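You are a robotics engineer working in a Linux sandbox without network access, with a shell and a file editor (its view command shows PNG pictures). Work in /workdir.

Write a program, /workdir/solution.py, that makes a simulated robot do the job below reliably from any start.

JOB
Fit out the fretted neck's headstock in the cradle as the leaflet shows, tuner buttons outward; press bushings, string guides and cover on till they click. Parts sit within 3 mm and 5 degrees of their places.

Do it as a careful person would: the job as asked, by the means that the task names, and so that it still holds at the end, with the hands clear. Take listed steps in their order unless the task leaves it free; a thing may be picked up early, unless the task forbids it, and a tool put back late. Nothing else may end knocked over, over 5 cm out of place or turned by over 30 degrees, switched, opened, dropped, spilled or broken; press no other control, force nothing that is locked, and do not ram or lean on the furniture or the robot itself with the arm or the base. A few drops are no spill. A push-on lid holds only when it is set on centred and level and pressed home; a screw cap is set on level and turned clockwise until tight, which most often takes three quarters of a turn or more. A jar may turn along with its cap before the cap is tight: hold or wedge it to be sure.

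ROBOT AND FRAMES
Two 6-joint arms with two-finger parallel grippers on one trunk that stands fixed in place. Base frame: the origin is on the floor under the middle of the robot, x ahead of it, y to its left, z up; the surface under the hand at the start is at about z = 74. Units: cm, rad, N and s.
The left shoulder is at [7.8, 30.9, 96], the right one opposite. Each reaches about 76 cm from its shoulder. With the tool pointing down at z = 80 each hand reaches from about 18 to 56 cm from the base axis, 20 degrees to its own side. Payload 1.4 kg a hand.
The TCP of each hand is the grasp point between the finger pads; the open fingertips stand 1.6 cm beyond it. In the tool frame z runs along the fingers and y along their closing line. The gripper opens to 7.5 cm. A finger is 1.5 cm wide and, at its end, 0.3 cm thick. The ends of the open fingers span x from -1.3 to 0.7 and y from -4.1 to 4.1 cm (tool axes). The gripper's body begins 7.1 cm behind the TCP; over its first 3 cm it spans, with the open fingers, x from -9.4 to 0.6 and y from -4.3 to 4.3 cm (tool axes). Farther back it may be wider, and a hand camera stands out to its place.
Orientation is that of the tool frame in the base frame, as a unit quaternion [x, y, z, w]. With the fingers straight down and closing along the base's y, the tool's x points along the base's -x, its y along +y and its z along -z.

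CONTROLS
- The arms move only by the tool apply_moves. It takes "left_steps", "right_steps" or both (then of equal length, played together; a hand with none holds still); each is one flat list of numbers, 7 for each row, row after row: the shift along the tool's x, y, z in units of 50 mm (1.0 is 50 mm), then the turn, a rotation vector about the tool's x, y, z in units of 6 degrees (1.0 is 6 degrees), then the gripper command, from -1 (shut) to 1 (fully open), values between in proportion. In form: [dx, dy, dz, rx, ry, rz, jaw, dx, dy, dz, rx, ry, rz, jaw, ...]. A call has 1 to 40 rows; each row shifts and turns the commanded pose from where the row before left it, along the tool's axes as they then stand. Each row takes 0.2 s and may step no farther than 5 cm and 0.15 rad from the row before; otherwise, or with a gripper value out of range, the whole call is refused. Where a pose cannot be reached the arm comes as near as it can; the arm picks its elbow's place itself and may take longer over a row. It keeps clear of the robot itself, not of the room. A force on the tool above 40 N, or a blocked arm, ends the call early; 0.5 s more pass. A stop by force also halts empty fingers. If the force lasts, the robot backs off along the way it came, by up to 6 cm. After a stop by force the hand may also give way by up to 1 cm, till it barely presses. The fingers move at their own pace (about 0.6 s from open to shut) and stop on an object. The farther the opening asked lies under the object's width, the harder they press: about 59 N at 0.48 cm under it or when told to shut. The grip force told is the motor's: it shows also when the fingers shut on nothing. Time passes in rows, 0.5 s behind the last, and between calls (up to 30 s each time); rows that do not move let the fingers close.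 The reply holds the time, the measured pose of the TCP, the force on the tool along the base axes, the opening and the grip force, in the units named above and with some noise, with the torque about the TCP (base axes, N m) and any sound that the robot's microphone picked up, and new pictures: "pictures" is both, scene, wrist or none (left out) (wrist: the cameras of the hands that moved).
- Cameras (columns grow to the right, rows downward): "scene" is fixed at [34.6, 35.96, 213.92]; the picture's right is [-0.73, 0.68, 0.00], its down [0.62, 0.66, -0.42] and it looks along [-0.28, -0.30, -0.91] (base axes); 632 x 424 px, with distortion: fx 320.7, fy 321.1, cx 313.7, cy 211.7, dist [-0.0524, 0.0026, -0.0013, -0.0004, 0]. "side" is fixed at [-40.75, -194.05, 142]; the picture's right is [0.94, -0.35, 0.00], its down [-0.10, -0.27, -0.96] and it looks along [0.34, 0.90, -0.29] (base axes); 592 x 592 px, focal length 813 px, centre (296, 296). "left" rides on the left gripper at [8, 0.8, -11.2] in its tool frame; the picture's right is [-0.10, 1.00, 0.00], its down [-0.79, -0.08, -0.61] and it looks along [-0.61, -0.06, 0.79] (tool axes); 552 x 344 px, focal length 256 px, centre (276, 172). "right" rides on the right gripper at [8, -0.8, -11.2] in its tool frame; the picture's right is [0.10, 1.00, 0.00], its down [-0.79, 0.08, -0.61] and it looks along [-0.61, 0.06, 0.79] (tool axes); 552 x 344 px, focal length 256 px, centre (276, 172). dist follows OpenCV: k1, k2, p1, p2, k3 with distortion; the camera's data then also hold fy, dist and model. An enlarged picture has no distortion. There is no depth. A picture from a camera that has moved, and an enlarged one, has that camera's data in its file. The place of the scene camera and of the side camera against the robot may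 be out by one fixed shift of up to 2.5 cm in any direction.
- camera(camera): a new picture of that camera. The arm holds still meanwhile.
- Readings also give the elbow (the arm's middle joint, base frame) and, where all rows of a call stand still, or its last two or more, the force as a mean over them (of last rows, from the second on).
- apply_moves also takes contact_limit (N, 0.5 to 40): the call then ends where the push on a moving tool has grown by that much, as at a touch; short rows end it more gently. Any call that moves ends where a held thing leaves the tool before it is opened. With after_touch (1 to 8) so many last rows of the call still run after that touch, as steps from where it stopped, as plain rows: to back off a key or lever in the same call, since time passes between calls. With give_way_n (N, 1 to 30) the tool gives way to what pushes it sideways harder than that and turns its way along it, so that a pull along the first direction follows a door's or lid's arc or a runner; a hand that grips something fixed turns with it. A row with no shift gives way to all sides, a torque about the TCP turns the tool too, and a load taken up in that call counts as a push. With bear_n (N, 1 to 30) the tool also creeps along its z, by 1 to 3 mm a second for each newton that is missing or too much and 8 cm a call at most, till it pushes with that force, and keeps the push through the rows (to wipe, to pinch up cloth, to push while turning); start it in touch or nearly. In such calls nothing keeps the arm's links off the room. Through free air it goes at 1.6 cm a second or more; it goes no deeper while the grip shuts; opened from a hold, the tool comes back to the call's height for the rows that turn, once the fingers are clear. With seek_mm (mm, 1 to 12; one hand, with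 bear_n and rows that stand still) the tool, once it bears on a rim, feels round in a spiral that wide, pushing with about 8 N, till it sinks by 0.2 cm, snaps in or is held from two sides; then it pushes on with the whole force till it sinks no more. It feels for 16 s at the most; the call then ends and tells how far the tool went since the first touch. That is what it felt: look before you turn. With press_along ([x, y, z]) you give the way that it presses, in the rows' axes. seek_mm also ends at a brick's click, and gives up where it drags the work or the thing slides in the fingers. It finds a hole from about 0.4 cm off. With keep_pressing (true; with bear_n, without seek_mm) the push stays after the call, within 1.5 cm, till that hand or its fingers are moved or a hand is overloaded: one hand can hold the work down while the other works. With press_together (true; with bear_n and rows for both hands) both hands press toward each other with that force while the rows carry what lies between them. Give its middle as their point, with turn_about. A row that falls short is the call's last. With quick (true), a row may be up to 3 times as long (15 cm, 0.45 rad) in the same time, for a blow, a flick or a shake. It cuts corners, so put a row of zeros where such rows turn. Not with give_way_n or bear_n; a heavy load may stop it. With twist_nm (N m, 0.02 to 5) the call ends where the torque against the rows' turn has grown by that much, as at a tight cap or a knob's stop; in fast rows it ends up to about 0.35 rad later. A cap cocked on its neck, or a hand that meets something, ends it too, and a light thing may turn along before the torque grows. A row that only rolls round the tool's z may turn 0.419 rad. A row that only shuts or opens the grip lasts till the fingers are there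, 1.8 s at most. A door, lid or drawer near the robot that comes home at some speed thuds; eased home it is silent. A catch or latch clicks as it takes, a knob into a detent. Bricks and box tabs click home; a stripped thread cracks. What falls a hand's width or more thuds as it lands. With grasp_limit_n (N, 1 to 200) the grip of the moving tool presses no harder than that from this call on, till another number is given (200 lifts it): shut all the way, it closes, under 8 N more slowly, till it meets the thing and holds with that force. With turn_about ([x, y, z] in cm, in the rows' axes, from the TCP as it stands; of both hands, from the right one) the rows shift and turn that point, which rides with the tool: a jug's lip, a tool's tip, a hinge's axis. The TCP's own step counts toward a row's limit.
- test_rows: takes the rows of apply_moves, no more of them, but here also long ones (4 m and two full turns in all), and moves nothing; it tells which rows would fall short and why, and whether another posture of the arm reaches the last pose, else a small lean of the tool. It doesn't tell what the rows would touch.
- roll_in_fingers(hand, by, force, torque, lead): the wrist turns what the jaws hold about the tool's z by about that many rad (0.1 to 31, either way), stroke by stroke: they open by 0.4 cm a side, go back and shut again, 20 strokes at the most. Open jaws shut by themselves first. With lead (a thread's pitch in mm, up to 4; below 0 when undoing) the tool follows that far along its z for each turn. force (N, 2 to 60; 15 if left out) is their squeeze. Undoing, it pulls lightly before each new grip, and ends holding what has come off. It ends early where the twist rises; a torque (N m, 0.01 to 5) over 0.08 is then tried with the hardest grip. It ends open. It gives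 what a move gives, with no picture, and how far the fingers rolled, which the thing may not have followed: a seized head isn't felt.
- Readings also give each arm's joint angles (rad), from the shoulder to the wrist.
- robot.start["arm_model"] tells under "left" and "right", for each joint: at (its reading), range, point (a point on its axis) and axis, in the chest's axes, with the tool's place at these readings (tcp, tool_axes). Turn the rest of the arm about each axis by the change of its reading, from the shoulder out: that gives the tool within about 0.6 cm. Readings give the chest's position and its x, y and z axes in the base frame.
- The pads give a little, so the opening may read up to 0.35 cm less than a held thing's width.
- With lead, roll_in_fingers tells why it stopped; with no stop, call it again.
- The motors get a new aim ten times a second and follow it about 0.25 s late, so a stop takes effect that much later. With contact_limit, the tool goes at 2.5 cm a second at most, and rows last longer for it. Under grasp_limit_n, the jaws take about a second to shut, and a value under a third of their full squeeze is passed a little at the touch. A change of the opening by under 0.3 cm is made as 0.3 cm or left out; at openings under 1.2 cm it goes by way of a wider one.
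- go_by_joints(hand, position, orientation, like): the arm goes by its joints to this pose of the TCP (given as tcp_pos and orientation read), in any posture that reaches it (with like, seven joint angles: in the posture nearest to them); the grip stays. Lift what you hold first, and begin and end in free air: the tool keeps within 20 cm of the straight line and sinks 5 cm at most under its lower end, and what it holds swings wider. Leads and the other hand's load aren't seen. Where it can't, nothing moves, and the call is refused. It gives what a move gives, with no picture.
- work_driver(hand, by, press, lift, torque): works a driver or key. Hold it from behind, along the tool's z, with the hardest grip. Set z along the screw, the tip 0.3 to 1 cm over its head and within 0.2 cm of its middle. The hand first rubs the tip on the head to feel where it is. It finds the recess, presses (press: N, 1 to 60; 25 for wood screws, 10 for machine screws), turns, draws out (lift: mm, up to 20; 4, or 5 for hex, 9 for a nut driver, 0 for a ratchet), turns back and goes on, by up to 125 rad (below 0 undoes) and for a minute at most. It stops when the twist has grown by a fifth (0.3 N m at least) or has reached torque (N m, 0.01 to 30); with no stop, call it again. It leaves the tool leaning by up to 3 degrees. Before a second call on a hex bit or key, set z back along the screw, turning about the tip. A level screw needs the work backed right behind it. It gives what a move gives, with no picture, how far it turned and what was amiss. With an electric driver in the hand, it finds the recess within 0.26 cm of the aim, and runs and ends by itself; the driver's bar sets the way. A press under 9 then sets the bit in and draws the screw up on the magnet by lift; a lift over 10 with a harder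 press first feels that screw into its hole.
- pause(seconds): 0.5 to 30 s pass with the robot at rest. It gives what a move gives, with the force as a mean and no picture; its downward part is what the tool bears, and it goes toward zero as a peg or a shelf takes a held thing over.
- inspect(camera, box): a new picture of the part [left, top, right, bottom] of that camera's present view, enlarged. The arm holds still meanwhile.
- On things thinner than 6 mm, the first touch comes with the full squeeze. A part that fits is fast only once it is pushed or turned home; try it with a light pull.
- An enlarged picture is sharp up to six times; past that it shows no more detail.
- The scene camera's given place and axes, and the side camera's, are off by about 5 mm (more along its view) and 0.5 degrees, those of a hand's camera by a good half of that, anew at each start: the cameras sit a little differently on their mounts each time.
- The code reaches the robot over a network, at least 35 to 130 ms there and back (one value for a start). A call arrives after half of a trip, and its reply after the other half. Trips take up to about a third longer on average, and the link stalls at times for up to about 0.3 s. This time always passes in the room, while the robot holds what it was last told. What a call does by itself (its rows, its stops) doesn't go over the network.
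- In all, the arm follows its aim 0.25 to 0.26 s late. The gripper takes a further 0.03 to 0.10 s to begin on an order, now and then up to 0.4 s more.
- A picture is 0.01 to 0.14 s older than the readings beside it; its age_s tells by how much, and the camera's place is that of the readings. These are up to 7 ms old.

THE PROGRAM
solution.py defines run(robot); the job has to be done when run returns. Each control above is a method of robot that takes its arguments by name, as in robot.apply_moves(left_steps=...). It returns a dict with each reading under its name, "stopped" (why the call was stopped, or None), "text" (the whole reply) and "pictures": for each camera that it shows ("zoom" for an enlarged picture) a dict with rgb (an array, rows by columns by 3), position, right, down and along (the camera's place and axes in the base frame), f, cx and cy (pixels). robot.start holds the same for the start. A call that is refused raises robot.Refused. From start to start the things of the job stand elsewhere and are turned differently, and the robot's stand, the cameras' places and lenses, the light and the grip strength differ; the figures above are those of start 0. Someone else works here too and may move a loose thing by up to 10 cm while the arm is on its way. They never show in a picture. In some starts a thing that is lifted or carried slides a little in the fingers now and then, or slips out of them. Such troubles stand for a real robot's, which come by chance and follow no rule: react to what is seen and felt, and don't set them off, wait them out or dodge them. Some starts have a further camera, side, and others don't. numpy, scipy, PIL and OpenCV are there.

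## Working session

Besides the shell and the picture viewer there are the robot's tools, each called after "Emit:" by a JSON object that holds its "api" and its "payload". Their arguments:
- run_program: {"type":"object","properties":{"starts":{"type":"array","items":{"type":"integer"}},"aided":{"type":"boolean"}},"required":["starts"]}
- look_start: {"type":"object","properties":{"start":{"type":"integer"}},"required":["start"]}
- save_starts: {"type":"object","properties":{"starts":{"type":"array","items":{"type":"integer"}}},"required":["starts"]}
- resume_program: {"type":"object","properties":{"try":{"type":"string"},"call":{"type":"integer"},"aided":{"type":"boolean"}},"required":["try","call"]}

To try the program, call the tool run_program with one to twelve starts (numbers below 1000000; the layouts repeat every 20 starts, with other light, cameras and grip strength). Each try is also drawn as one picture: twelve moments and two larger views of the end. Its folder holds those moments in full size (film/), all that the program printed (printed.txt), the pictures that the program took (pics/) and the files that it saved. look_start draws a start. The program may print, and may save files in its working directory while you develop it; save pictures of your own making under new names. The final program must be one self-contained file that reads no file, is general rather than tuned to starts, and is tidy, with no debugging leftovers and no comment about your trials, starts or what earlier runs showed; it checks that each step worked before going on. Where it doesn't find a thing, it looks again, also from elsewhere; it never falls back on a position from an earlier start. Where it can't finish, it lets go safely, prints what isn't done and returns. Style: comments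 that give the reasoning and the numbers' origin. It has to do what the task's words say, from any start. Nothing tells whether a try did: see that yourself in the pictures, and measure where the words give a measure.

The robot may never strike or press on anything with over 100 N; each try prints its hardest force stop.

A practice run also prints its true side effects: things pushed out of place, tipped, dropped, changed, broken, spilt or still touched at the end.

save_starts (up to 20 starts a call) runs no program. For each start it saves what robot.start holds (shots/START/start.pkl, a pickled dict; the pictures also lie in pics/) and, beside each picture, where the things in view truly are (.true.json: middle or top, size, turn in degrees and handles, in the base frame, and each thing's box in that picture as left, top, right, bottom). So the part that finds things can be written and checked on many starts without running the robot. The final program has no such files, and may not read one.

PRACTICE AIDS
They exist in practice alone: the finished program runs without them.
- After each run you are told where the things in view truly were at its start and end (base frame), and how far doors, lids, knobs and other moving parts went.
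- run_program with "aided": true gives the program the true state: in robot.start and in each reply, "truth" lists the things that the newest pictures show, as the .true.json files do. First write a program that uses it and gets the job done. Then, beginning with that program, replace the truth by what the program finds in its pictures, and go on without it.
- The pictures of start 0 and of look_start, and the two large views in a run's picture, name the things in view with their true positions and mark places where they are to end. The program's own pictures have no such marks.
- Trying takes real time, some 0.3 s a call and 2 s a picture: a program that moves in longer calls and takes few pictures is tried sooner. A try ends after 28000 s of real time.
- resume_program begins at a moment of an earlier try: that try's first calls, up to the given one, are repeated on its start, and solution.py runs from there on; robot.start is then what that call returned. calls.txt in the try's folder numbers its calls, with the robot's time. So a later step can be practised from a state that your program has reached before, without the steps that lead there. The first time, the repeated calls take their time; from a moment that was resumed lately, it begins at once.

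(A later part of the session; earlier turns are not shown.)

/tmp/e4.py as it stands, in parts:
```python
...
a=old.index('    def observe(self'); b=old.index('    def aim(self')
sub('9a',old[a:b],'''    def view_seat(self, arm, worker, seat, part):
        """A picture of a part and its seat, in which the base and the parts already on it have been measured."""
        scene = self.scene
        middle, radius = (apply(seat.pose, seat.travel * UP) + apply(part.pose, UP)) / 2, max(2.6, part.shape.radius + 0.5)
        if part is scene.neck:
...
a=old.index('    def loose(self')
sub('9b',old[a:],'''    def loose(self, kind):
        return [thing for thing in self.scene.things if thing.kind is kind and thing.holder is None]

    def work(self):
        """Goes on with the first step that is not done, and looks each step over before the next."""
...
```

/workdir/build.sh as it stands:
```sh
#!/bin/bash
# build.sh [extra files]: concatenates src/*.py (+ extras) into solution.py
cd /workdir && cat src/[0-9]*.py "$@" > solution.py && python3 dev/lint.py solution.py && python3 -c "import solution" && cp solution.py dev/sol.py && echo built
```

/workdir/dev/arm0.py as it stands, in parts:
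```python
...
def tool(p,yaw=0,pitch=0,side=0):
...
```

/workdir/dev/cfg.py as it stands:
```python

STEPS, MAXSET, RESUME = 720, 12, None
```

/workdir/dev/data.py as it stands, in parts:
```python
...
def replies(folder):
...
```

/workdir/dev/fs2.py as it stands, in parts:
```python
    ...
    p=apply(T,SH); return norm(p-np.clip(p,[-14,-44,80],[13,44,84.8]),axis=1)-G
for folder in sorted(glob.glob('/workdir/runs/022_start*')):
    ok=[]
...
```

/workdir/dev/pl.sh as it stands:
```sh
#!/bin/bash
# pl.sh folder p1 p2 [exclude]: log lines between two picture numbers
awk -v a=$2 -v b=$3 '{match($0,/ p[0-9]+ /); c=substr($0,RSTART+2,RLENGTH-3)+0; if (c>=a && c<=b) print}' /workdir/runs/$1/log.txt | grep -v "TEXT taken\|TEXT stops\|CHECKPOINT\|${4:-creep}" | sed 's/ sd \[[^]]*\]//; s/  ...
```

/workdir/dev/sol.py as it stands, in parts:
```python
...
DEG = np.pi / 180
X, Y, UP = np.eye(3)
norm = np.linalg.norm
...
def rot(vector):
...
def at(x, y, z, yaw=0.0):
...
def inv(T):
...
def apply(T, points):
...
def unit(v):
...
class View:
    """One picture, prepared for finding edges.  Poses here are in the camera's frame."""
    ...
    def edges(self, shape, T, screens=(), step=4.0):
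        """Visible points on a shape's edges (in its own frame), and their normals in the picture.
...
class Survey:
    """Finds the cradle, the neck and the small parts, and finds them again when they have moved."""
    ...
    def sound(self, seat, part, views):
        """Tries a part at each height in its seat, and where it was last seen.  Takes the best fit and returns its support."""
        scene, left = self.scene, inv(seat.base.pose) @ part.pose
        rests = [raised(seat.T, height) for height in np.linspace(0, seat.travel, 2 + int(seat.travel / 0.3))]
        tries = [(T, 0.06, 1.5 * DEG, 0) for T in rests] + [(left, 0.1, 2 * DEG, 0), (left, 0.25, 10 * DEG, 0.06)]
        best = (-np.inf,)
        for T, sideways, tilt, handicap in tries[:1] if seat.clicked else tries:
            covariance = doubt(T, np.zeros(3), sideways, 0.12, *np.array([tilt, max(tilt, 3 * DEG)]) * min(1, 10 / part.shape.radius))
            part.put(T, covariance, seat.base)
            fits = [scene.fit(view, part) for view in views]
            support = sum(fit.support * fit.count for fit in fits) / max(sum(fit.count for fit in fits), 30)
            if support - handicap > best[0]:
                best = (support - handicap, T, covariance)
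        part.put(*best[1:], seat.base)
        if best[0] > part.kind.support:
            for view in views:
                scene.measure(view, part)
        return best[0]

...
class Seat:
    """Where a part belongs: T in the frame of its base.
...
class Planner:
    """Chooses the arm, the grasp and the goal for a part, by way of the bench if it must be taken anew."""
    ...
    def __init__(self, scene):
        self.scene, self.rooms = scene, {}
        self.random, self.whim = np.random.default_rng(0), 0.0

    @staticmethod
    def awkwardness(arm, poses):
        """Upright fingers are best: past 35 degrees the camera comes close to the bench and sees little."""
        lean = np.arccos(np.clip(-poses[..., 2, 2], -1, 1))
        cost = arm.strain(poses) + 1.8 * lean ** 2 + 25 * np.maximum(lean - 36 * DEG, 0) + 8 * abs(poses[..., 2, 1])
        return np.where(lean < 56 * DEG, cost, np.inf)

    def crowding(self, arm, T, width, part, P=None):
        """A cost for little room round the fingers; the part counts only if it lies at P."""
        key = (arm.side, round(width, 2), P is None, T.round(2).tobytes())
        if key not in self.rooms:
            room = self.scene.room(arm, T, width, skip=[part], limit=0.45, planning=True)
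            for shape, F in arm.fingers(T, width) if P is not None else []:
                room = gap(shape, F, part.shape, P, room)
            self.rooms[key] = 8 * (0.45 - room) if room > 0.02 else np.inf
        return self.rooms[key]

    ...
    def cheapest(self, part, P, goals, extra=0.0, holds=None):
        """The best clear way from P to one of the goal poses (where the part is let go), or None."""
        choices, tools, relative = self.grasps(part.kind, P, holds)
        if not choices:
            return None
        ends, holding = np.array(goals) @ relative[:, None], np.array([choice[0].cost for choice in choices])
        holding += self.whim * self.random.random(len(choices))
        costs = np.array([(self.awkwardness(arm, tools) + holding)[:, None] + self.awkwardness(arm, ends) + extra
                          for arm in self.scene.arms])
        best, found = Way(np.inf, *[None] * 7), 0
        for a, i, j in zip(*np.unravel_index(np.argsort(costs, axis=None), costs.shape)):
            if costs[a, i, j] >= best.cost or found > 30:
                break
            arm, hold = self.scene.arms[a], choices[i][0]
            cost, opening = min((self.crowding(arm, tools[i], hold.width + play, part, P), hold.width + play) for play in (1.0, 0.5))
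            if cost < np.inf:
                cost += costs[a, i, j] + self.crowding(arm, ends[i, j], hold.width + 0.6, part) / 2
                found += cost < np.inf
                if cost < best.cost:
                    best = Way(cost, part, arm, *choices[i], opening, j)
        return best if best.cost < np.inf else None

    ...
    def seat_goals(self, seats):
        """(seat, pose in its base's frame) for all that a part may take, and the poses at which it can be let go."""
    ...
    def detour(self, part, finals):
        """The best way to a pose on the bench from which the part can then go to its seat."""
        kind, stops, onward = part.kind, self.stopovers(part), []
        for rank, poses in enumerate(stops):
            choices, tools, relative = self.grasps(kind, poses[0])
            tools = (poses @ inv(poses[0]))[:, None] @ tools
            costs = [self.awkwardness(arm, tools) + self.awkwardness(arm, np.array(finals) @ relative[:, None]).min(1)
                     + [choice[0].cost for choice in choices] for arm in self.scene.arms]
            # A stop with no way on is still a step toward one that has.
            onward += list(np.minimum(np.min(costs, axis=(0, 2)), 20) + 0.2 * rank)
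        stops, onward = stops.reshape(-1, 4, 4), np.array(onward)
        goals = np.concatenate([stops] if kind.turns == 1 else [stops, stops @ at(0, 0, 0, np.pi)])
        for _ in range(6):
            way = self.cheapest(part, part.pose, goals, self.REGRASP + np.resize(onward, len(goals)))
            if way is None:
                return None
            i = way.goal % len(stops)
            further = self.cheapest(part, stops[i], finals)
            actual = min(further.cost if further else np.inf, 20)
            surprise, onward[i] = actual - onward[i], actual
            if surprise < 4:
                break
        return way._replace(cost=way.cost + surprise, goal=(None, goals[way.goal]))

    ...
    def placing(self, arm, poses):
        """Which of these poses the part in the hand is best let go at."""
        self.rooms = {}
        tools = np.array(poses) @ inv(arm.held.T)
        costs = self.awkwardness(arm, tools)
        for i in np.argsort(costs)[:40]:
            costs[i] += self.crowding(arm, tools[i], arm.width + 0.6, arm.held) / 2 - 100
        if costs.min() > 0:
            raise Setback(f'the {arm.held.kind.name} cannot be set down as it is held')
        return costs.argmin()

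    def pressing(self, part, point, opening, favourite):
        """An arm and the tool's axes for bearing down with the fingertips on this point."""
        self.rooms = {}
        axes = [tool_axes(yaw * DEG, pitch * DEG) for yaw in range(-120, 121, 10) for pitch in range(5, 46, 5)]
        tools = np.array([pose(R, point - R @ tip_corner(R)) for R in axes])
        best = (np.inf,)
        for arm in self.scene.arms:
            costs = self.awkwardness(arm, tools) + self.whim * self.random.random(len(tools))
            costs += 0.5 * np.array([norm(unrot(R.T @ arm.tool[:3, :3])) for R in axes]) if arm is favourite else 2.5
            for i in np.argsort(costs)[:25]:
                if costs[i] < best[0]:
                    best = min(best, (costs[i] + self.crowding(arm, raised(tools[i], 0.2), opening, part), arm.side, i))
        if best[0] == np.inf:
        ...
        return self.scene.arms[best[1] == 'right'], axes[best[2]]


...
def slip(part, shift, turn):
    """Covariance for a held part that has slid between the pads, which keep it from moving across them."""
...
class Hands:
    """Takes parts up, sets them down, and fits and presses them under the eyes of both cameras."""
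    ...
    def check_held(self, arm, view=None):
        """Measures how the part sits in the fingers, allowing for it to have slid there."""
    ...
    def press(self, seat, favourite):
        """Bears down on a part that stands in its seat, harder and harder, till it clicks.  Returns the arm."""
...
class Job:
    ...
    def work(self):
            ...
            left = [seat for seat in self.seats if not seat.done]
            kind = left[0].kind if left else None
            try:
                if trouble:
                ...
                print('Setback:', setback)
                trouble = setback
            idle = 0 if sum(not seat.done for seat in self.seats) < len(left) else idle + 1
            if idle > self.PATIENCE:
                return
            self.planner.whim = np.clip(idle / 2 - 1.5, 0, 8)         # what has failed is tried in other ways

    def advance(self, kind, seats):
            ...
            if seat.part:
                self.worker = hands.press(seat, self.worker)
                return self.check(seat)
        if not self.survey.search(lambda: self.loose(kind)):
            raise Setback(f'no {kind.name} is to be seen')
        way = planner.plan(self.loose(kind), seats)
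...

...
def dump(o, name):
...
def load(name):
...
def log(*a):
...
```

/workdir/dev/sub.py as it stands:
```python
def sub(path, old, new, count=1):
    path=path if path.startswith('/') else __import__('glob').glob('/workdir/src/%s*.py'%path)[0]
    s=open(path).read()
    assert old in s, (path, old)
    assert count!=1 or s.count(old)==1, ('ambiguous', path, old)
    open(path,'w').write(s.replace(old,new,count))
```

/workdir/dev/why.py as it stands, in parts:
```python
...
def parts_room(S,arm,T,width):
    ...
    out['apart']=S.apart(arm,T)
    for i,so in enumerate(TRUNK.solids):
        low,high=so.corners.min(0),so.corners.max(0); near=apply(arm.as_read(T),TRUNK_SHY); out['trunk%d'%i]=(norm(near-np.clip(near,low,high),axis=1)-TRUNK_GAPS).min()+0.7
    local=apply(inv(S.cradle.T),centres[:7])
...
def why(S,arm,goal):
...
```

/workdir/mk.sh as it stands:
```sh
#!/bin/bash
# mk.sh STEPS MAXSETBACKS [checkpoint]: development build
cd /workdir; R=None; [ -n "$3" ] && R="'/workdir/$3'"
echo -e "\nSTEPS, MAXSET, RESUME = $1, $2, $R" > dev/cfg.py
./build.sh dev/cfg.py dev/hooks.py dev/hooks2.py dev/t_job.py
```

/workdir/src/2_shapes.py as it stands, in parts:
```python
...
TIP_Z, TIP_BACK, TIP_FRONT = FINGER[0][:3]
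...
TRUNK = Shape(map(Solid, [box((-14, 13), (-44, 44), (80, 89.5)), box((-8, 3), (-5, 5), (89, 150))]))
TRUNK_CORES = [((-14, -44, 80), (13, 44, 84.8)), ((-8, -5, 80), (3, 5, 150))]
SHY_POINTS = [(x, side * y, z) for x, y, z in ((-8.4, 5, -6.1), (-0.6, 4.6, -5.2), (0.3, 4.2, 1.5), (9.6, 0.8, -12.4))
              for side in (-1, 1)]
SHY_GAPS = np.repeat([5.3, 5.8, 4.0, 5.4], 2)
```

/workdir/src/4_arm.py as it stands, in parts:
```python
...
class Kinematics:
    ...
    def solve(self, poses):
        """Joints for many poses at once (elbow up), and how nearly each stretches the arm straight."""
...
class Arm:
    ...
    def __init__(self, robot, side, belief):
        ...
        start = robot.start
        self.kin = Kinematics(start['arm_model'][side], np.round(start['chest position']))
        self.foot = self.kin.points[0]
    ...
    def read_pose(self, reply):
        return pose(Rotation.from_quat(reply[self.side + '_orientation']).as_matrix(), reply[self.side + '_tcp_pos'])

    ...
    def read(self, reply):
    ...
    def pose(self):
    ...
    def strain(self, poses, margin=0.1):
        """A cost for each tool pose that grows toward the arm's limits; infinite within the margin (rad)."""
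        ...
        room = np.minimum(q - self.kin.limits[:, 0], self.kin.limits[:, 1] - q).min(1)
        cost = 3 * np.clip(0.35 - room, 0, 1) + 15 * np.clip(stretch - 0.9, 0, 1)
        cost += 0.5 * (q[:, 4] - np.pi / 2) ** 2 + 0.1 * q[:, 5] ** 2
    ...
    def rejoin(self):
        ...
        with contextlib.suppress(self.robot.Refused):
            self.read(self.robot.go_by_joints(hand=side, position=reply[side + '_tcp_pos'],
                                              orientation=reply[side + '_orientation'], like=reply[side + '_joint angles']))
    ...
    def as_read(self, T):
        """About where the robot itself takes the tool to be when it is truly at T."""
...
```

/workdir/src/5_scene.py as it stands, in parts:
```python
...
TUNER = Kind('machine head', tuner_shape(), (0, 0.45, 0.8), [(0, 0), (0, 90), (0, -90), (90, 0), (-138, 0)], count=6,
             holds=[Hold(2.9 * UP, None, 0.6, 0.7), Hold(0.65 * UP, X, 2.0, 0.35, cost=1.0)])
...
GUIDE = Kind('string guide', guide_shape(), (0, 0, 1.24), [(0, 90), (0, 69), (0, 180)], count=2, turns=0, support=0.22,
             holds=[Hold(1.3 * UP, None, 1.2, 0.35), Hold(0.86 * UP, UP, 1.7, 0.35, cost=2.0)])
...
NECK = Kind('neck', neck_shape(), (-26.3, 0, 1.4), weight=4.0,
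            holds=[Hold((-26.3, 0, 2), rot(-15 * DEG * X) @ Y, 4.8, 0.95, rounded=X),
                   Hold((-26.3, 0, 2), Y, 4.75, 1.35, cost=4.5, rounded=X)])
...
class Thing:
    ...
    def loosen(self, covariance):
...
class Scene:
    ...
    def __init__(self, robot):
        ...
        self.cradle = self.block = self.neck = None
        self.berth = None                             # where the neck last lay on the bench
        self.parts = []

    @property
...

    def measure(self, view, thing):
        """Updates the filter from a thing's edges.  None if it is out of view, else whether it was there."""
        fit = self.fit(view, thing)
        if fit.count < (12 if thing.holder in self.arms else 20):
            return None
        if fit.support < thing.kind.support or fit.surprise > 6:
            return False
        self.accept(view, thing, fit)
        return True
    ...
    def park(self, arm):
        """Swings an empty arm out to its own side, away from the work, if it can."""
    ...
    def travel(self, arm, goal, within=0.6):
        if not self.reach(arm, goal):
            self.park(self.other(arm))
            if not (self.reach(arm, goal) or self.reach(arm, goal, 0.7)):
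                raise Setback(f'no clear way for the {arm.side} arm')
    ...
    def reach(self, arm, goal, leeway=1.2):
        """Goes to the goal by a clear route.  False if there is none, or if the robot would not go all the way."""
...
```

```bash
cd /workdir/dev && python3 - <<'EOF'
from sub import sub
sub('/workdir/dev/why.py', """    for i,so in enumerate(TRUNK.solids):
        low,high=so.corners.min(0),so.corners.max(0); near=apply(arm.as_read(T),TRUNK_SHY); out['trunk%d'%i]=(norm(near-np.clip(near,low,high),axis=1)-TRUNK_GAPS).min()+0.7""",
"""    for i,(low,high) in enumerate(TRUNK_CORES):
        near=apply(arm.as_read(T),SHY_POINTS); out['trunk%d'%i]=(norm(near-np.clip(near,low,high),axis=1)-SHY_GAPS).min()+0.7""")
from data import *
np.set_printoptions(precision=2, suppress=True, linewidth=200)
d=[]
for folder in sorted(glob.glob('/workdir/runs/022_start*')):
    for n,name,kw,r in replies(folder):
        if name=='go_by_joints':
            d.append(np.array(r[kw['hand']+'_tcp_pos'])-kw['position'])
d=np.array(d); print(len(d),np.sort(norm(d,axis=1)))
EOF
grep -H "cannot be set" ../runs/022_start*/log.txt | cut -c1-120
cat > plc.py <<'EOF'
from why import *
import sys,re
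np.set_printoptions(precision=2, suppress=True, linewidth=200)
for folder in sorted(glob.glob('/workdir/runs/%s_start*'%sys.argv[1])):
    lines=open(folder+'/log.txt').read().split('\n')
    for k,l in enumerate(lines):
        if 'SETBACK' in l and 'cannot be set' in l:
            c,p=map(int,re.match(r'\[c(\d+) p(\d+)',l).groups())
            print('==',folder[-8:],l); print([x for x in lines[:k] if 'PLAN' in x][-1]); print([x for x in lines[:k] if ' held ' in x][-1])
            ck=max(int(f[-8:-4]) for f in glob.glob(folder+'/ck/*.pkl') if int(f[-8:-4])<c)
            J=load(folder+'/ck/%04d.pkl'%ck); d=load(folder+'/snap/%03d.pkl'%p); S=d['scene']; arm=d['arm']
            if not arm.held: print('not held'); continue
            v=View(d['picture']); v.arm=arm
            P=Planner(S); H=Hands(S,Survey(S),P)
            try: H.check_held(arm,v)
            except Setback: print('check failed')
            seats=[Seat(s.kind,S.neck if s.base.kind is NECK else S.cradle,s.T,s.travel,s.entry) for s in J.seats if s.kind is arm.held.kind and not s.done]
            goals,poses=P.seat_goals(seats)
            tools=np.array(poses)@inv(arm.held.T)
            st=arm.strain(tools,0.0); lean=np.arccos(-tools[:,2,2])/DEG
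            for i in np.argsort(st)[:2]:
                q,s=arm.kin.solve((inv(arm.stand)@tools[i])[None]); q=q-arm.errors[arm.ZERO]
                print('  strain',st[i].round(2),'room',np.minimum(q-arm.kin.limits[:,0],arm.kin.limits[:,1]-q).min().round(2),'stretch',s,'lean',lean[i].round(),'roll',(np.arcsin(tools[i][2,1])/DEG).round(),parts_room(S,arm,tools[i],arm.width+0.6))
EOF
python3 plc.py 022
```

```text
26 [0.01 0.02 0.03 0.05 0.05 0.05 0.06 0.06 0.06 0.06 0.08 0.08 0.08 0.08 0.09 0.09 0.1  0.1  0.1  0.1  0.1  0.11 0.22 0.25 0.26 0.76]
../runs/022_start104/log.txt:[c1320 p437 cpu82] SETBACK the string guide cannot be set down as it is held
../runs/022_start104/log.txt:[c1323 p437 cpu82] SETBACK the string guide cannot be set down as it is held
../runs/022_start104/log.txt:[c1826 p577 cpu102] SETBACK the nut cannot be set down as it is held
../runs/022_start106/log.txt:[c1822 p540 cpu98] SETBACK the cover cannot be set down as it is held
../runs/022_start107/log.txt:[c1696 p551 cpu113] SETBACK the string guide cannot be set down as it is held
../runs/022_start107/log.txt:[c1873 p599 cpu124] SETBACK the cover cannot be set down as it is held
../runs/022_start117/log.txt:[c406 p145 cpu32] SETBACK the machine head cannot be set down as it is held
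../runs/022_start118/log.txt:[c1606 p527 cpu91] SETBACK the nut cannot be set down as it is held
== start104 [c1320 p437 cpu82] SETBACK the string guide cannot be set down as it is held
[c1291 p431 cpu81] PLAN string guide [40.7  4.3 74.6] right cost 3.8 hold 0 yaw -200 pitch -35 open 2.2 seat [-1.9 -1.2  0.6]
[c1320 p437 cpu82]   held [-0.17  0.    1.35] tilt 67.1
  strain 1.19 room 0.6 stretch [0.98] lean 31.0 roll -1.0 held-neck -0.45 f+-neck 0.21 f--neck 0.23
  strain 1.28 room 0.55 stretch [0.98] lean 31.0 roll -1.0 held-neck -0.45 f+-neck 0.21 f+-string guide 0.22
== start104 [c1323 p437 cpu82] SETBACK the string guide cannot be set down as it is held
[c1291 p431 cpu81] PLAN string guide [40.7  4.3 74.6] right cost 3.8 hold 0 yaw -200 pitch -35 open 2.2 seat [-1.9 -1.2  0.6]
[c1320 p437 cpu82]   held [-0.17  0.    1.35] tilt 67.1
  strain 1.19 room 0.6 stretch [0.98] lean 31.0 roll -1.0 held-neck -0.45 f+-neck 0.21 f--neck 0.23
  strain 1.28 room 0.55 stretch [0.98] lean 31.0 roll -1.0 held-neck -0.45 f+-neck 0.21 f+-string guide 0.22
== start104 [c1826 p577 cpu102] SETBACK the nut cannot be set down as it is held
[c1804 p572 cpu100] PLAN nut [39.  15.1 74.6] right cost 3.3 hold 0 yaw 30 pitch 35 open 1.6 seat [-9.3  0.   1.9]
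[c1826 p577 cpu102]   held [ 0.42 -0.    1.34] tilt 0.8
  strain 0.06 room 1.04 stretch [0.89] lean 35.0 roll -0.0 f--neck -0.01 held-neck -0.00 f+-neck 0.10
  strain inf room -0.71 stretch [1.27] lean 35.0 roll -0.0 body-room -2.26 f+-neck -0.02 held-neck -0.00
== start106 [c1822 p540 cpu98] SETBACK the cover cannot be set down as it is held
[c1811 p536 cpu96] PLAN cover [47.4 15.7 76.2] left cost 3.2 hold 0 yaw -74 pitch 35 open 2.9 seat [-5.3  0.   0.7]
[c1822 p540 cpu98]   held [ 0.36 -0.06  0.98] tilt 9.9
[c0 p0 cpu0]       failed cover left s0.33 n107 z2.6
  strain inf room 0.28 stretch [1.] lean 26.0 roll -4.0 apart -9.91 held-neck -0.30 f+-neck -0.14
  strain inf room -0.51 stretch [1.15] lean 26.0 roll -3.0 apart -9.72 held-neck -0.30 f+-neck -0.14
== start107 [c1696 p551 cpu113] SETBACK the string guide cannot be set down as it is held
[c1397 p466 cpu106] PLAN string guide [ 28.1 -11.4  74.6] right cost 3.9 hold 0 yaw 120 pitch 35 open 2.2 seat [-1.9  1.2  0.6]
[c1422 p471 cpu107]   held [ 0.4  -0.01  1.32] tilt 69.7
not held
== start107 [c1873 p599 cpu124] SETBACK the cover cannot be set down as it is held
[c1854 p593 cpu123] PLAN cover [41.8 13.3 76.2] left cost 4.2 hold 0 yaw 257 pitch 30 open 2.9 seat [-5.3  0.   0.7]
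[c1873 p599 cpu124]   held [ 0.18 -0.04  0.93] tilt 24.8
[c0 p0 cpu1]       failed cover left s0.34 n98 z2.7
[c0 p0 cpu1]       failed cover left s0.26 n90 z3.6
  strain inf room 0.13 stretch [1.12] lean 6.0 roll -4.0 apart -8.55 held-neck -0.30 f+-neck -0.18
  strain inf room -0.38 stretch [1.01] lean 6.0 roll -4.0 apart -9.63 held-neck -0.30 f+-neck -0.18
== start117 [c406 p145 cpu32] SETBACK the machine head cannot be set down as it is held
[c376 p139 cpu31] PLAN machine head [42.6 20.1 74.8] left cost 7.3 hold 0 yaw 75 pitch 40 open 1.6 seat [ 3.8 -2.4  2. ]
[c406 p145 cpu32]   held [ 0.44 -0.    0.91] tilt 0.3
  strain 1.35 room 0.63 stretch [0.98] lean 39.0 roll -0.0 apart -7.49 held-cradle -0.00 f--cradle 1.68
== start118 [c1606 p527 cpu91] SETBACK the nut cannot be set down as it is held
[c1591 p522 cpu90] PLAN nut [39.2 26.3 74.6] left cost 4.8 hold 0 yaw -91 pitch 35 open 1.6 seat [-9.3  0.   1.9]
[c1606 p527 cpu91]   held [0.4  0.   1.43] tilt 1.0
  strain 1.32 room 0.6 stretch [0.98] lean 35.0 roll 0.0 apart -0.30 held-neck -0.00 f--neck 0.05
  strain inf room -0.6 stretch [1.31] lean 35.0 roll 0.0 body-room -2.22 held-neck -0.00 f+-neck 0.05
```

```bash
cd /workdir/dev && ./pl.sh 022_start107 466 552 "creep\|push\|move" | head -60; sed -n '/^def guide_shape/,/^$/p;/^PIN_\|^GUIDE_/p' ../src/2_shapes.py; sed -n '/^class Solid/,/^def gap/p' ../src/2_shapes.py
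```

```text
1387 p466 held [0.29 0. 1.35] tilt 69.0
1395 p466 let go
1396 p466 grip left 1.82 -> 1.83
1397 p466 PLAN G [28.1 -11.4 74.6] right cost 3.9 hold 0 yaw 120 pitch 35 open 2.2 seat [-1.9 1.2 0.6]
1398 p466 grip right 2.20 -> 2.19
1405 p467 confirm [28.16 -11.22 74.61] in tool [2.47 -0.11 4.75] TRUTH G [28.8, -11.2, 74.5] yaw 155.0 tilt 69
1408 p468 confirm [28.16 -11.23 74.62] in tool [1.12 0.16 2.54] TRUTH G [28.8, -11.2, 74.5] yaw 155.0 tilt 69
1410 p469 confirm [28.16 -11.23 74.62] in tool [0.39 0.11 1.49] TRUTH G [28.8, -11.2, 74.5] yaw 155.0 tilt 69
1419 p470 confirm [28.17 -11.24 74.62] in tool [0.42 0.12 1.39] TRUTH G [28.8, -11.2, 74.5] yaw 155.0 tilt 69
1420 p470 grip right 0.00 -> 1.02
1422 p471 held [0.4 -0.01 1.32] tilt 69.7
1422 p471 INSERT G [-1.9 1.2 0.6]
1429 p471 watch from [46.5 30.7 93.6] worker eye [40.6 -9.4 95.8] [40.12 -8.81 81.95] lean34
1431 p473 observe xy [0.031 -0.052] h 2.234 tilt 1.2 TRUTH G [41.6, -10.1, 80.7] yaw 135.0 tilt 4
1434 p475 observe xy [-0.071 0.015] h 1.172 tilt 2.2 TRUTH G [41.5, -10.0, 79.6] yaw 135.0 tilt 5
1439 p477 observe xy [0.175 0.124] h 1.231 tilt 4.0 TRUTH G [41.7, -9.9, 79.6] yaw 136.0 tilt 5
1444 p479 observe xy [0.161 0.198] h 1.223 tilt 3.3 TRUTH G [41.7, -9.8, 79.6] yaw 136.0 tilt 5
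1451 p481 observe xy [0.078 0.04 ] h 0.959 tilt 5.0 TRUTH G [41.6, -10.0, 79.4] yaw 136.0 tilt 5
1459 p483 observe xy [0.063 0.057] h 0.984 tilt 4.8 TRUTH G [41.6, -10.0, 79.4] yaw 136.0 tilt 4
1467 p485 observe xy [0.088 -0.016] h 0.987 tilt 7.0 TRUTH G [41.7, -10.0, 79.4] yaw 136.0 tilt 3
1472 p487 observe xy [-0.221 0.204] h 1.134 tilt 1.1 TRUTH G [41.4, -9.8, 79.6] yaw 136.0 tilt 10
1480 p489 observe xy [0.247 0.105] h 1.520 tilt 3.5 TRUTH G [41.8, -9.9, 79.9] yaw 136.0 tilt 9
1490 p491 observe xy [0.176 0.2 ] h 1.466 tilt 3.3 TRUTH G [41.7, -9.8, 79.8] yaw 136.0 tilt 9
1494 p493 observe xy [0.203 0.249] h 1.481 tilt 3.0 TRUTH G [41.8, -9.8, 79.9] yaw 136.0 tilt 9
1500 p495 observe xy [0.058 0.073] h 1.001 tilt 3.7 TRUTH G [41.6, -9.9, 79.4] yaw 136.0 tilt 8
1508 p497 observe xy [0.066 0.052] h 1.015 tilt 4.8 TRUTH G [41.6, -9.9, 79.4] yaw 136.0 tilt 8
1516 p499 observe xy [0.077 0.04 ] h 0.999 tilt 5.9 TRUTH G [41.7, -9.9, 79.4] yaw 137.0 tilt 7
1519 p499 watch from [23.9 29.3 86.6] worker eye [41. -9.9 95.2] [40.08 -8.67 81.38] lean31
1521 p501 observe xy [0.015 0. ] h 1.526 tilt 6.4 TRUTH G [41.6, -10.0, 79.9] yaw 137.0 tilt 6
1525 p503 observe xy [-0.072 0.174] h 1.130 tilt 0.3 TRUTH G [41.5, -9.8, 79.5] yaw 136.0 tilt 13
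1535 p505 observe xy [0.194 0.157] h 1.331 tilt 1.0 TRUTH G [41.8, -9.9, 79.7] yaw 136.0 tilt 12
1538 p507 observe xy [0.163 0.203] h 1.338 tilt 0.4 TRUTH G [41.8, -9.8, 79.7] yaw 136.0 tilt 12
1545 p509 observe xy [0.063 0.077] h 0.982 tilt 0.6 TRUTH G [41.7, -10.0, 79.4] yaw 136.0 tilt 12
1553 p511 observe xy [0.079 0.052] h 0.948 tilt 1.3 TRUTH G [41.7, -10.0, 79.4] yaw 136.0 tilt 11
1561 p513 observe xy [0.095 0.042] h 0.986 tilt 1.7 TRUTH G [41.7, -10.0, 79.4] yaw 137.0 tilt 10
1565 p515 observe xy [-0.127 0.205] h 1.125 tilt 0.4 TRUTH G [41.5, -9.8, 79.5] yaw 136.0 tilt 12
1574 p517 observe xy [0.243 0.123] h 1.432 tilt 1.6 TRUTH G [41.8, -9.9, 79.8] yaw 136.0 tilt 12
1584 p519 observe xy [0.176 0.22 ] h 1.367 tilt 1.3 TRUTH G [41.8, -9.8, 79.7] yaw 136.0 tilt 12
1591 p521 observe xy [0.072 0.081] h 0.987 tilt 1.8 TRUTH G [41.7, -9.9, 79.4] yaw 136.0 tilt 11
1599 p523 observe xy [0.09 0.053] h 1.006 tilt 2.4 TRUTH G [41.7, -10.0, 79.4] yaw 136.0 tilt 11
1607 p525 observe xy [0.11 0.037] h 1.012 tilt 3.3 TRUTH G [41.7, -10.0, 79.4] yaw 136.0 tilt 10
1610 p525 watch from [46.5 30.4 93.4] worker eye [41.1 -10.8 95.3] [40.15 -8.74 81.61] lean28
1612 p527 observe xy [0.053 0.021] h 1.715 tilt 2.9 TRUTH G [41.7, -10.0, 80.1] yaw 136.0 tilt 10
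1616 p529 observe xy [-0.147 0.146] h 1.046 tilt 0.1 TRUTH G [41.5, -9.9, 79.4] yaw 136.0 tilt 13
1621 p531 observe xy [0.117 0.15 ] h 1.172 tilt 1.1 TRUTH G [41.7, -9.9, 79.6] yaw 136.0 tilt 12
1628 p533 observe xy [0.071 0.06 ] h 1.011 tilt 1.7 TRUTH G [41.7, -10.0, 79.4] yaw 136.0 tilt 12
1636 p535 observe xy [0.092 0.042] h 1.019 tilt 2.1 TRUTH G [41.7, -10.0, 79.4] yaw 136.0 tilt 11
1644 p537 observe xy [0.114 0.015] h 1.020 tilt 3.0 TRUTH G [41.7, -10.0, 79.4] yaw 136.0 tilt 11
1648 p539 observe xy [-0.145 0.085] h 1.106 tilt 0.2 TRUTH G [41.5, -9.9, 79.5] yaw 136.0 tilt 14
1656 p541 observe xy [0.156 0.131] h 1.287 tilt 0.7 TRUTH G [41.8, -9.9, 79.6] yaw 136.0 tilt 13
1663 p543 observe xy [0.204 0.205] h 1.242 tilt 1.6 TRUTH G [41.8, -9.8, 79.6] yaw 136.0 tilt 14
1669 p545 observe xy [0.146 0.17 ] h 1.269 tilt 1.5 TRUTH G [41.8, -9.9, 79.6] yaw 136.0 tilt 14
1676 p547 observe xy [0.067 0.084] h 0.998 tilt 1.0 TRUTH G [41.7, -9.9, 79.4] yaw 136.0 tilt 13
1684 p549 observe xy [0.087 0.06 ] h 1.022 tilt 1.3 TRUTH G [41.7, -10.0, 79.4] yaw 136.0 tilt 12
1692 p551 observe xy [0.103 0.043] h 0.990 tilt 1.5 TRUTH G [41.8, -10.0, 79.4] yaw 137.0 tilt 12
1693 p551 SETBACK the G did not go in
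1693 p551 RECOVER None
1696 p551 SETBACK the G cannot be set down as it is held
1717 p551 let go
1718 p551 grip right 1.82 -> 1.83
GUIDE_X, GUIDE_Y, GUIDE_HOLE = -1.9, 1.2, 0.23
PIN_RADIUS, PIN_TOP, STEP_RADIUS, STEP_TOP = 0.19, 0.78, 0.38, 1.08
def guide_shape():
    return Shape([Solid(lathe((PIN_RADIUS / 2, 0), (PIN_RADIUS, 0.15), (PIN_RADIUS, PIN_TOP + 0.05), sides=16), 'steel'),
                  Solid(lathe((STEP_RADIUS, PIN_TOP), (STEP_RADIUS, STEP_TOP + 0.05)), 'steel'),
                  Solid(lathe((KNOB_RADIUS, STEP_TOP), (KNOB_RADIUS, KNOB_KNEE), (KNOB_RIM, KNOB_TOP), sides=32), 'steel')],
                 [loop(ring(KNOB_RIM, KNOB_TOP)), loop(ring(KNOB_RADIUS, KNOB_KNEE))])

class Solid:
    """A convex body.  If it has a finish, its outline is looked for in pictures."""

    def __init__(self, corners, finish=None):
        self.corners, self.finish = np.asarray(corners, float), finish
        planes = ConvexHull(self.corners).equations
        planes = planes[np.unique(planes.round(3), axis=0, return_index=True)[1]]
        self.normals, self.offsets = planes[:, :3], planes[:, 3]
        self.middle = (self.corners.min(0) + self.corners.max(0)) / 2
        self.radius = norm(self.corners - self.middle, axis=1).max()

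    def distance(self, points):
        """Never more than the true distance; negative inside."""
        return (points @ self.normals.T + self.offsets).max(1)

    def hides(self, points, eye, grow):
        """Which points have this body, grown by that much, between them and the eye."""
        hidden = np.zeros(len(points), bool)
        rays, toward = points - eye, self.middle - eye
        miss = toward @ toward - (rays @ toward) ** 2 / (rays * rays).sum(1)
        near = np.flatnonzero(miss < (self.radius + abs(grow)) ** 2)
        if len(near):
            start = points[near] @ self.normals.T + self.offsets - grow
            slope = self.normals @ eye + self.offsets - grow - start
            cross = -start / np.where(slope == 0, 1e-12, slope)
            enter = np.where(slope < 0, cross, 0).max(1, initial=0)
            hidden[near] = enter < np.where(slope >= 0, cross, 1).min(1, initial=1)
        return hidden

    def skin(self):
        """Points along the edges, close enough that no finger slips between them."""
        step = np.clip(self.radius / 5, 0.25, 2.0)
        faces = self.corners[ConvexHull(self.corners).simplices]
        ends = np.concatenate([faces[:, [0, 1]], faces[:, [1, 2]], faces[:, [2, 0]]])
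        points = np.vstack([np.linspace(a, b, 2 + int(norm(b - a) / step)) for a, b in ends])
        return points[np.unique((points / step).round(), axis=0, return_index=True)[1]]


class Shape:
    """Convex solids, and the creases on them that show as edges (n x 2 x 3)."""

    def __init__(self, solids, creases=()):
        self.solids = list(solids)
        ends = np.concatenate([np.zeros((0, 2, 3)), *creases]).reshape(-1, 3)
        self.creases = np.arange(len(ends)).reshape(-1, 2)
        self.corners = np.vstack([ends] + [s.corners for s in self.solids])
        self.middle = (self.corners.min(0) + self.corners.max(0)) / 2
        self.radius = norm(self.corners - self.middle, axis=1).max()

    def skin(self):
        return np.vstack([s.skin() for s in self.solids])

    def distance(self, points, limit):
        """Least distance of the points from this shape, up to the limit."""
        for solid in self.solids:
            near = points[((points - solid.middle) ** 2).sum(1) < (solid.radius + max(limit, 0)) ** 2]
            if len(near):
                limit = min(limit, solid.distance(near).min())
        return limit


def gap(a, pose_a, b, pose_b, limit):
```

```bash
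cd /workdir/dev && cat > /tmp/f2.py <<'EOF'
from sub import sub
# --- planner
sub('4', "cost = 3 * np.clip(0.35 - room, 0, 1) + 15 * np.clip(stretch - 0.9, 0, 1)",
         "cost = 3 * np.clip(0.35 - room, 0, 1) + 15 * np.clip(stretch - 0.9, 0, 1) + 30 * np.clip(stretch - 0.955, 0, 1)")
sub('8', '''        self.scene, self.rooms = scene, {}
        self.random, self.whim = np.random.default_rng(0), 0.0

    @staticmethod
    def awkwardness(arm, poses):
        """Upright fingers are best: past 35 degrees the camera comes close to the bench and sees little."""
        lean = np.arccos(np.clip(-poses[..., 2, 2], -1, 1))
        cost = arm.strain(poses) + 1.8 * lean ** 2 + 25 * np.maximum(lean - 36 * DEG, 0) + 8 * abs(poses[..., 2, 1])
        return np.where(lean < 56 * DEG, cost, np.inf)

    def crowding(self, arm, T, width, part, P=None):
''', '''        self.scene, self.rooms, self.failures = scene, {}, []

    def shun(self):
        """Notes that the last errand came to nothing, so that the next try is made otherwise."""
        self.failures += filter(None, [self.scene.errand])

    def awkwardness(self, arm, poses, strict=True):
        """Upright fingers are best: past 35 degrees the camera comes close to the bench and sees little."""
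        lean = np.arccos(np.clip(-poses[..., 2, 2], -1, 1))
        cost = arm.strain(poses, 0.1 if strict else 0.03) + 1.8 * lean ** 2 + 25 * np.maximum(lean - 36 * DEG, 0)
        for T in (T for other, T in self.failures if other is arm):           # within some 3 cm and 20 degrees
            turn = np.sum((poses[..., :3, :3] - T[:3, :3]) ** 2, (-1, -2)) / 2
            cost += 3 * np.exp(-np.sum((poses[..., :2, 3] - T[:2, 3]) ** 2, -1) / 9 - turn / 0.12)
        return np.where(lean < (56 if strict else 62) * DEG, cost + 8 * abs(poses[..., 2, 1]), np.inf)

    def ending(self, arm, kind, poses):
        """The cost of tool poses at which a part is let go.  A guide's knob hides its pin from a camera within 33 degrees of its axis."""
        slope = np.arccos(poses[..., 2, :3] @ unit(arm.lens[:3, 3] - TIP_Z * UP))
        return self.awkwardness(arm, poses) + (kind is GUIDE) * 6 * np.maximum(33 * DEG - slope, 0)

    def crowding(self, arm, T, width, part, P=None):
''')
sub('8', '''        """A cost for little room round the fingers; the part counts only if it lies at P."""''',
         '''        """A cost for little room round the fingers; the part counts only if it lies at P."""''')
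sub('8', """        holding += self.whim * self.random.random(len(choices))
        costs = np.array([(self.awkwardness(arm, tools) + holding)[:, None] + self.awkwardness(arm, ends) + extra
""", """        costs = np.array([(self.awkwardness(arm, tools) + holding)[:, None] + self.ending(arm, part.kind, ends) + extra
""")
sub('8', "self.awkwardness(arm, np.array(finals) @ relative[:, None]).min(1)", "self.ending(arm, kind, np.array(finals) @ relative[:, None]).min(1)")
sub('8', '''        """Which of these poses the part in the hand is best let go at."""
        self.rooms = {}
        tools = np.array(poses) @ inv(arm.held.T)
        costs = self.awkwardness(arm, tools)
        for i in np.argsort(costs)[:40]:
            costs[i] += self.crowding(arm, tools[i], arm.width + 0.6, arm.held) / 2 - 100
''', '''        """Which of these poses the part in the hand is best let go at.  It never sits quite as planned, so the limits are wider."""
        tools = np.array(poses) @ inv(arm.held.T)
        costs = self.awkwardness(arm, tools, strict=False)
        for i in np.argsort(costs)[:40]:
            room = self.scene.room(arm, tools[i], arm.width + 0.6, limit=0.45, planning=True)
            costs[i] += 4 * (0.45 - room) - 100 if room > -0.12 else np.inf
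''')
sub('8', "costs = self.awkwardness(arm, tools) + self.whim * self.random.random(len(tools))", "costs = self.awkwardness(arm, tools)")
sub('5', """        self.berth = None                             # where the neck last lay on the bench
""", """        self.berth = None                             # where the neck last lay on the bench
        self.errand = None                            # the arm that last set out to do something, and where to
""")
sub('5', """        if not self.reach(arm, goal):
            self.park(self.other(arm))
""", """        self.errand = arm, goal
        if not self.reach(arm, goal):
            self.park(self.other(arm))
""")
sub('9b', """            kind = left[0].kind if left else None
            try:""", """            kind, self.scene.errand = left[0].kind if left else None, None
            try:""")
sub('9b', """                trouble = setback
""", """                trouble = setback
                self.planner.shun()
""")
sub('9b', """            self.planner.whim = np.clip(idle / 2 - 1.5, 0, 8)         # what has failed is tried in other ways
""", "")
sub('9b', """                self.worker = hands.press(seat, self.worker)
""", """                self.worker = hands.press(seat, self.worker)
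                if not seat.clicked:
                    planner.shun()
""")
# --- slides
sub('5', '''    def measure(self, view, thing):
        """Updates the filter from a thing's edges.  None if it is out of view, else whether it was there."""
        fit = self.fit(view, thing)
        if fit.count < (12 if thing.holder in self.arms else 20):
            return None
        if fit.support < thing.kind.support or fit.surprise > 6:
            return False
''', '''    def support(self, views, thing):
        """The share of a thing's edges that these pictures show."""
        fits = [self.fit(view, thing) for view in views]
        return sum(fit.support * fit.count for fit in fits) / max(sum(fit.count for fit in fits), 30)

    def measure(self, view, thing):
        """Updates the filter from a thing's edges.  None if it is out of view, else whether it was there."""
        fit, held = self.fit(view, thing), thing.holder in self.arms
        if fit.count < (12 if held else 20):
            return None
        if fit.support < thing.kind.support * (0.8 if held else 1) or fit.surprise > 6:       # the fingers shade their load
            return False
''')
sub('7', """            fits = [scene.fit(view, part) for view in views]
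            support = sum(fit.support * fit.count for fit in fits) / max(sum(fit.count for fit in fits), 30)
""", """            support = scene.support(views, part)
""")
EOF
python3 - < /tmp/f2.py; cd ..; ./mk.sh 720 12; cd dev
cat > slide.py <<'EOF'
from data import *
import sys,re,itertools
np.set_printoptions(precision=2, suppress=True, linewidth=200)
def tryall(S,part,views):
    T0=part.T.copy(); P0=S.belief.P.copy()
    f0=[S.fit(v,part) for v in views]
    part.loosen(slip(part,0.12,4*DEG))
    point=apply(T0,part.hold.point); down=unit(-part.holder.tool[2,:3]*[1,0,1]); res=[]
    for slide,turn in itertools.product((0,-0.3,0.3,0.6,0.9,1.2),(0,-9,9,-18,18)):
        R=rot(turn*DEG*min(1,5/part.shape.radius)*Y)
        part.T=pose(R,point+slide*down-R@point)@T0
        fs=[S.fit(v,part) for v in views]
        res.append((slide,turn,[(f.support,f.count,f.surprise) for f in fs]))
    part.T=T0; S.belief.P=P0
    return [(f.support,f.count,f.surprise) for f in f0],res
out=[]
for folder in sys.argv[2:]:
    folder='/workdir/runs/'+folder; n=0
    for l in open(folder+'/log.txt'):
        if 'INSERT' in l: n=0
        m=re.match(r'\[c(\d+) p(\d+).*observe xy .* h ([-\d.]+) tilt ([\d.]+)',l)
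        if m:
            n+=1
            if n not in (1,2,5): continue
            p=int(m.group(2)); a=load(folder+'/snap/%03d.pkl'%(p-1)); b=load(folder+'/snap/%03d.pkl'%p)
            S=b['scene']; w=S.other(b['arm']); part=w.held
            v1=View(a['picture']); v1.arm=w; v2=View(b['picture']); v2.arm=b['arm']
            base=S.cradle if part.kind in (TUNER,NECK) else S.neck
            S.measure(v2,base)
            out.append((folder[-3:],p,part.kind.name,n,*tryall(S,part,[v1,v2])))
pickle.dump(out,open(sys.argv[1],'wb'))
EOF
(timeout 560 python3 slide.py /tmp/sl1.pkl 022_start106 022_start101 & timeout 560 python3 slide.py /tmp/sl2.pkl 022_start107 022_start104 ; wait); ls -la /tmp/sl?.pkl
```

```text
builtTraceback (most recent call last):
  File "/workdir/dev/slide.py", line 30, in <module>
    out.append((folder[-3:],p,part.kind.name,n,*tryall(S,part,[v1,v2])))
                                                ~~~~~~^^^^^^^^^^^^^^^^
  File "/workdir/dev/slide.py", line 13, in tryall
    res.append((slide,turn,[(f.support,f.count,f.surprise) for f in fs]))
                                               ^^^^^^^^^^
AttributeError: 'Fit' object has no attribute 'surprise'
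Traceback (most recent call last):
  File "/workdir/dev/slide.py", line 30, in <module>
    out.append((folder[-3:],p,part.kind.name,n,*tryall(S,part,[v1,v2])))
                                                ~~~~~~^^^^^^^^^^^^^^^^
  File "/workdir/dev/slide.py", line 13, in tryall
    res.append((slide,turn,[(f.support,f.count,f.surprise) for f in fs]))
                                               ^^^^^^^^^^
AttributeError: 'Fit' object has no attribute 'surprise'
ls: cannot access '/tmp/sl?.pkl': No such file or directory
```

```bash
cd /workdir/dev && python3 - <<'EOF'
from sub import sub
sub('3', "self.T, self.support, self.core, self.count = expected, 0.0, 0.0, 0", "self.T, self.support, self.core, self.count, self.surprise = expected, 0.0, 0.0, 0, 0.0")
EOF
cd ..; ./mk.sh 720 12; cd dev
(timeout 560 python3 slide.py /tmp/sl1.pkl 022_start106 022_start101 & timeout 560 python3 slide.py /tmp/sl2.pkl 022_start107 022_start104 ; wait); ls -la /tmp/sl?.pkl
```

```text
built
-rw-r--r-- 1 agent agent 322078 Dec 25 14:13 /tmp/sl1.pkl
-rw-r--r-- 1 agent agent 334394 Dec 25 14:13 /tmp/sl2.pkl
```

```bash
cd /workdir/dev && cat > /tmp/sl.py <<'EOF'
import pickle,numpy as np,collections
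D=pickle.load(open('/tmp/sl1.pkl','rb'))+pickle.load(open('/tmp/sl2.pkl','rb'))
sup=lambda fs:sum(s*c for s,c,z in fs)/max(sum(c for s,c,z in fs),30)
by=collections.defaultdict(list)
for st,p,kind,n,f0,res in D:
    s0=sup(f0); null=sup(res[0][2]); best=max(res,key=lambda r:sup(r[2]))
    by[kind].append((f0[0][0],f0[0][1],f0[1][0],f0[1][1],sup(best[2])-s0))
    if sup(best[2])-s0>0.06 or (f0[1][0]<0.35 and f0[1][1]>0 and kind!='string guide'): print(st,p,kind,n,' '.join('%.2f/%d/%.1f'%f for f in f0),'null %.2f->%.2f'%(s0,null),'best',best[:2],'%.2f'%sup(best[2]),' '.join('%.2f/%d/%.1f'%f for f in best[2]))
np.set_printoptions(precision=2,suppress=True,linewidth=200)
for k,v in by.items(): print(k,len(v)); print(np.percentile(v,[0,10,50,90,100],axis=0).T)
EOF
python3 /tmp/sl.py
```

```text
106 106 machine head 5 0.60/164/0.6 0.67/137/0.7 null 0.63->0.71 best (0, 0) 0.71 0.76/104/1.0 0.67/137/0.4
106 146 machine head 1 0.34/103/1.6 0.14/161/1.9 null 0.22->0.44 best (1.2, 9) 0.75 0.76/164/5.1 0.74/172/5.0
106 148 machine head 2 0.43/101/1.5 0.18/150/3.6 null 0.28->0.33 best (0.6, 18) 0.69 0.73/165/1.9 0.65/172/1.5
106 154 machine head 5 0.47/103/1.3 0.23/143/3.2 null 0.33->0.50 best (0.3, 9) 0.67 0.72/162/3.5 0.63/168/3.4
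106 234 neck 1 0.87/114/2.6 0.19/489/8.7 null 0.32->0.74 best (0.6, 9) 0.74 0.92/114/2.7 0.70/494/2.3
106 286 bushing 5 0.79/125/0.3 0.48/60/1.5 null 0.69->0.79 best (0, 9) 0.81 0.79/124/2.0 0.91/31/1.5
106 315 bushing 2 0.81/133/0.2 0.50/67/0.8 null 0.71->0.72 best (-0.3, -18) 0.81 0.81/133/4.2 0.00/0/0.0
106 384 bushing 1 0.83/129/0.4 0.49/73/1.4 null 0.71->0.73 best (0, -18) 0.77 0.84/130/3.9 0.62/54/3.2
106 426 bushing 5 0.82/91/0.3 0.59/36/0.8 null 0.75->0.76 best (0.3, 18) 0.82 0.82/94/4.3 0.00/0/0.0
106 486 string guide 5 0.53/112/1.5 0.27/44/0.9 null 0.46->0.38 best (-0.3, 0) 0.54 0.54/113/2.5 0.00/0/0.0
101 343 bushing 5 0.84/124/0.2 0.48/49/0.7 null 0.74->0.76 best (-0.3, -18) 0.84 0.84/123/4.3 0.00/0/0.0
101 430 string guide 5 0.56/97/0.6 0.30/97/1.4 null 0.43->0.55 best (-0.3, 0) 0.56 0.56/95/2.4 0.00/0/0.0
101 454 string guide 2 0.54/110/1.0 0.34/109/1.6 null 0.44->0.45 best (-0.3, -9) 0.51 0.55/114/3.0 0.38/38/1.4
107 113 machine head 5 0.64/199/0.9 0.52/184/2.3 null 0.58->0.64 best (0.3, 9) 0.68 0.72/183/2.6 0.65/156/2.3
107 346 bushing 2 0.84/132/0.2 0.53/64/1.0 null 0.74->0.76 best (0.3, 0) 0.84 0.84/132/2.0 0.84/39/2.5
107 378 bushing 5 0.83/130/0.3 0.51/78/1.4 null 0.71->0.71 best (0.3, -9) 0.81 0.83/130/3.0 0.74/42/2.7
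machine head 74
[[  0.34   0.62   0.7    0.77   0.81]
 [101.   123.9  190.   219.   225.  ]
 [  0.14   0.54   0.66   0.75   0.8 ]
 [120.   140.3  176.   198.   212.  ]
 [ -0.01   0.     0.01   0.03   0.53]]
neck 15
[[  0.82   0.82   0.86   0.91   0.93]
 [114.   115.   123.   133.   133.  ]
 [  0.19   0.71   0.74   0.82   0.83]
 [471.   485.4  508.   534.6  539.  ]
 [ -0.    -0.     0.     0.01   0.43]]
bushing 70
[[  0.58   0.64   0.81   0.86   0.89]
 [ 91.   122.9  129.   142.1  166.  ]
 [  0.44   0.51   0.64   0.83   0.92]
 [ 14.    27.8   53.    73.    82.  ]
 [ -0.03  -0.     0.02   0.06   0.12]]
string guide 27
[[  0.47   0.52   0.6    0.68   0.69]
 [ 97.   101.6  111.   115.   116.  ]
 [  0.     0.     0.4    0.6    0.71]
 [  0.     0.    61.   103.6  109.  ]
 [ -0.02   0.     0.02   0.06   0.13]]
cover 12
[[  0.7    0.74   0.77   0.89   0.92]
 [ 98.    99.2  110.5  163.   164.  ]
 [  0.5    0.57   0.72   0.85   0.88]
 [ 21.    63.7   75.    96.8   98.  ]
 [ -0.    -0.     0.     0.01   0.01]]
nut 12
[[  0.73   0.73   0.75   0.82   0.83]
 [167.   168.1  198.   278.5  280.  ]
 [  0.62   0.64   0.79   0.81   0.81]
 [162.   170.3  186.5  196.7  201.  ]
 [ -0.01  -0.     0.01   0.03   0.04]]
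```

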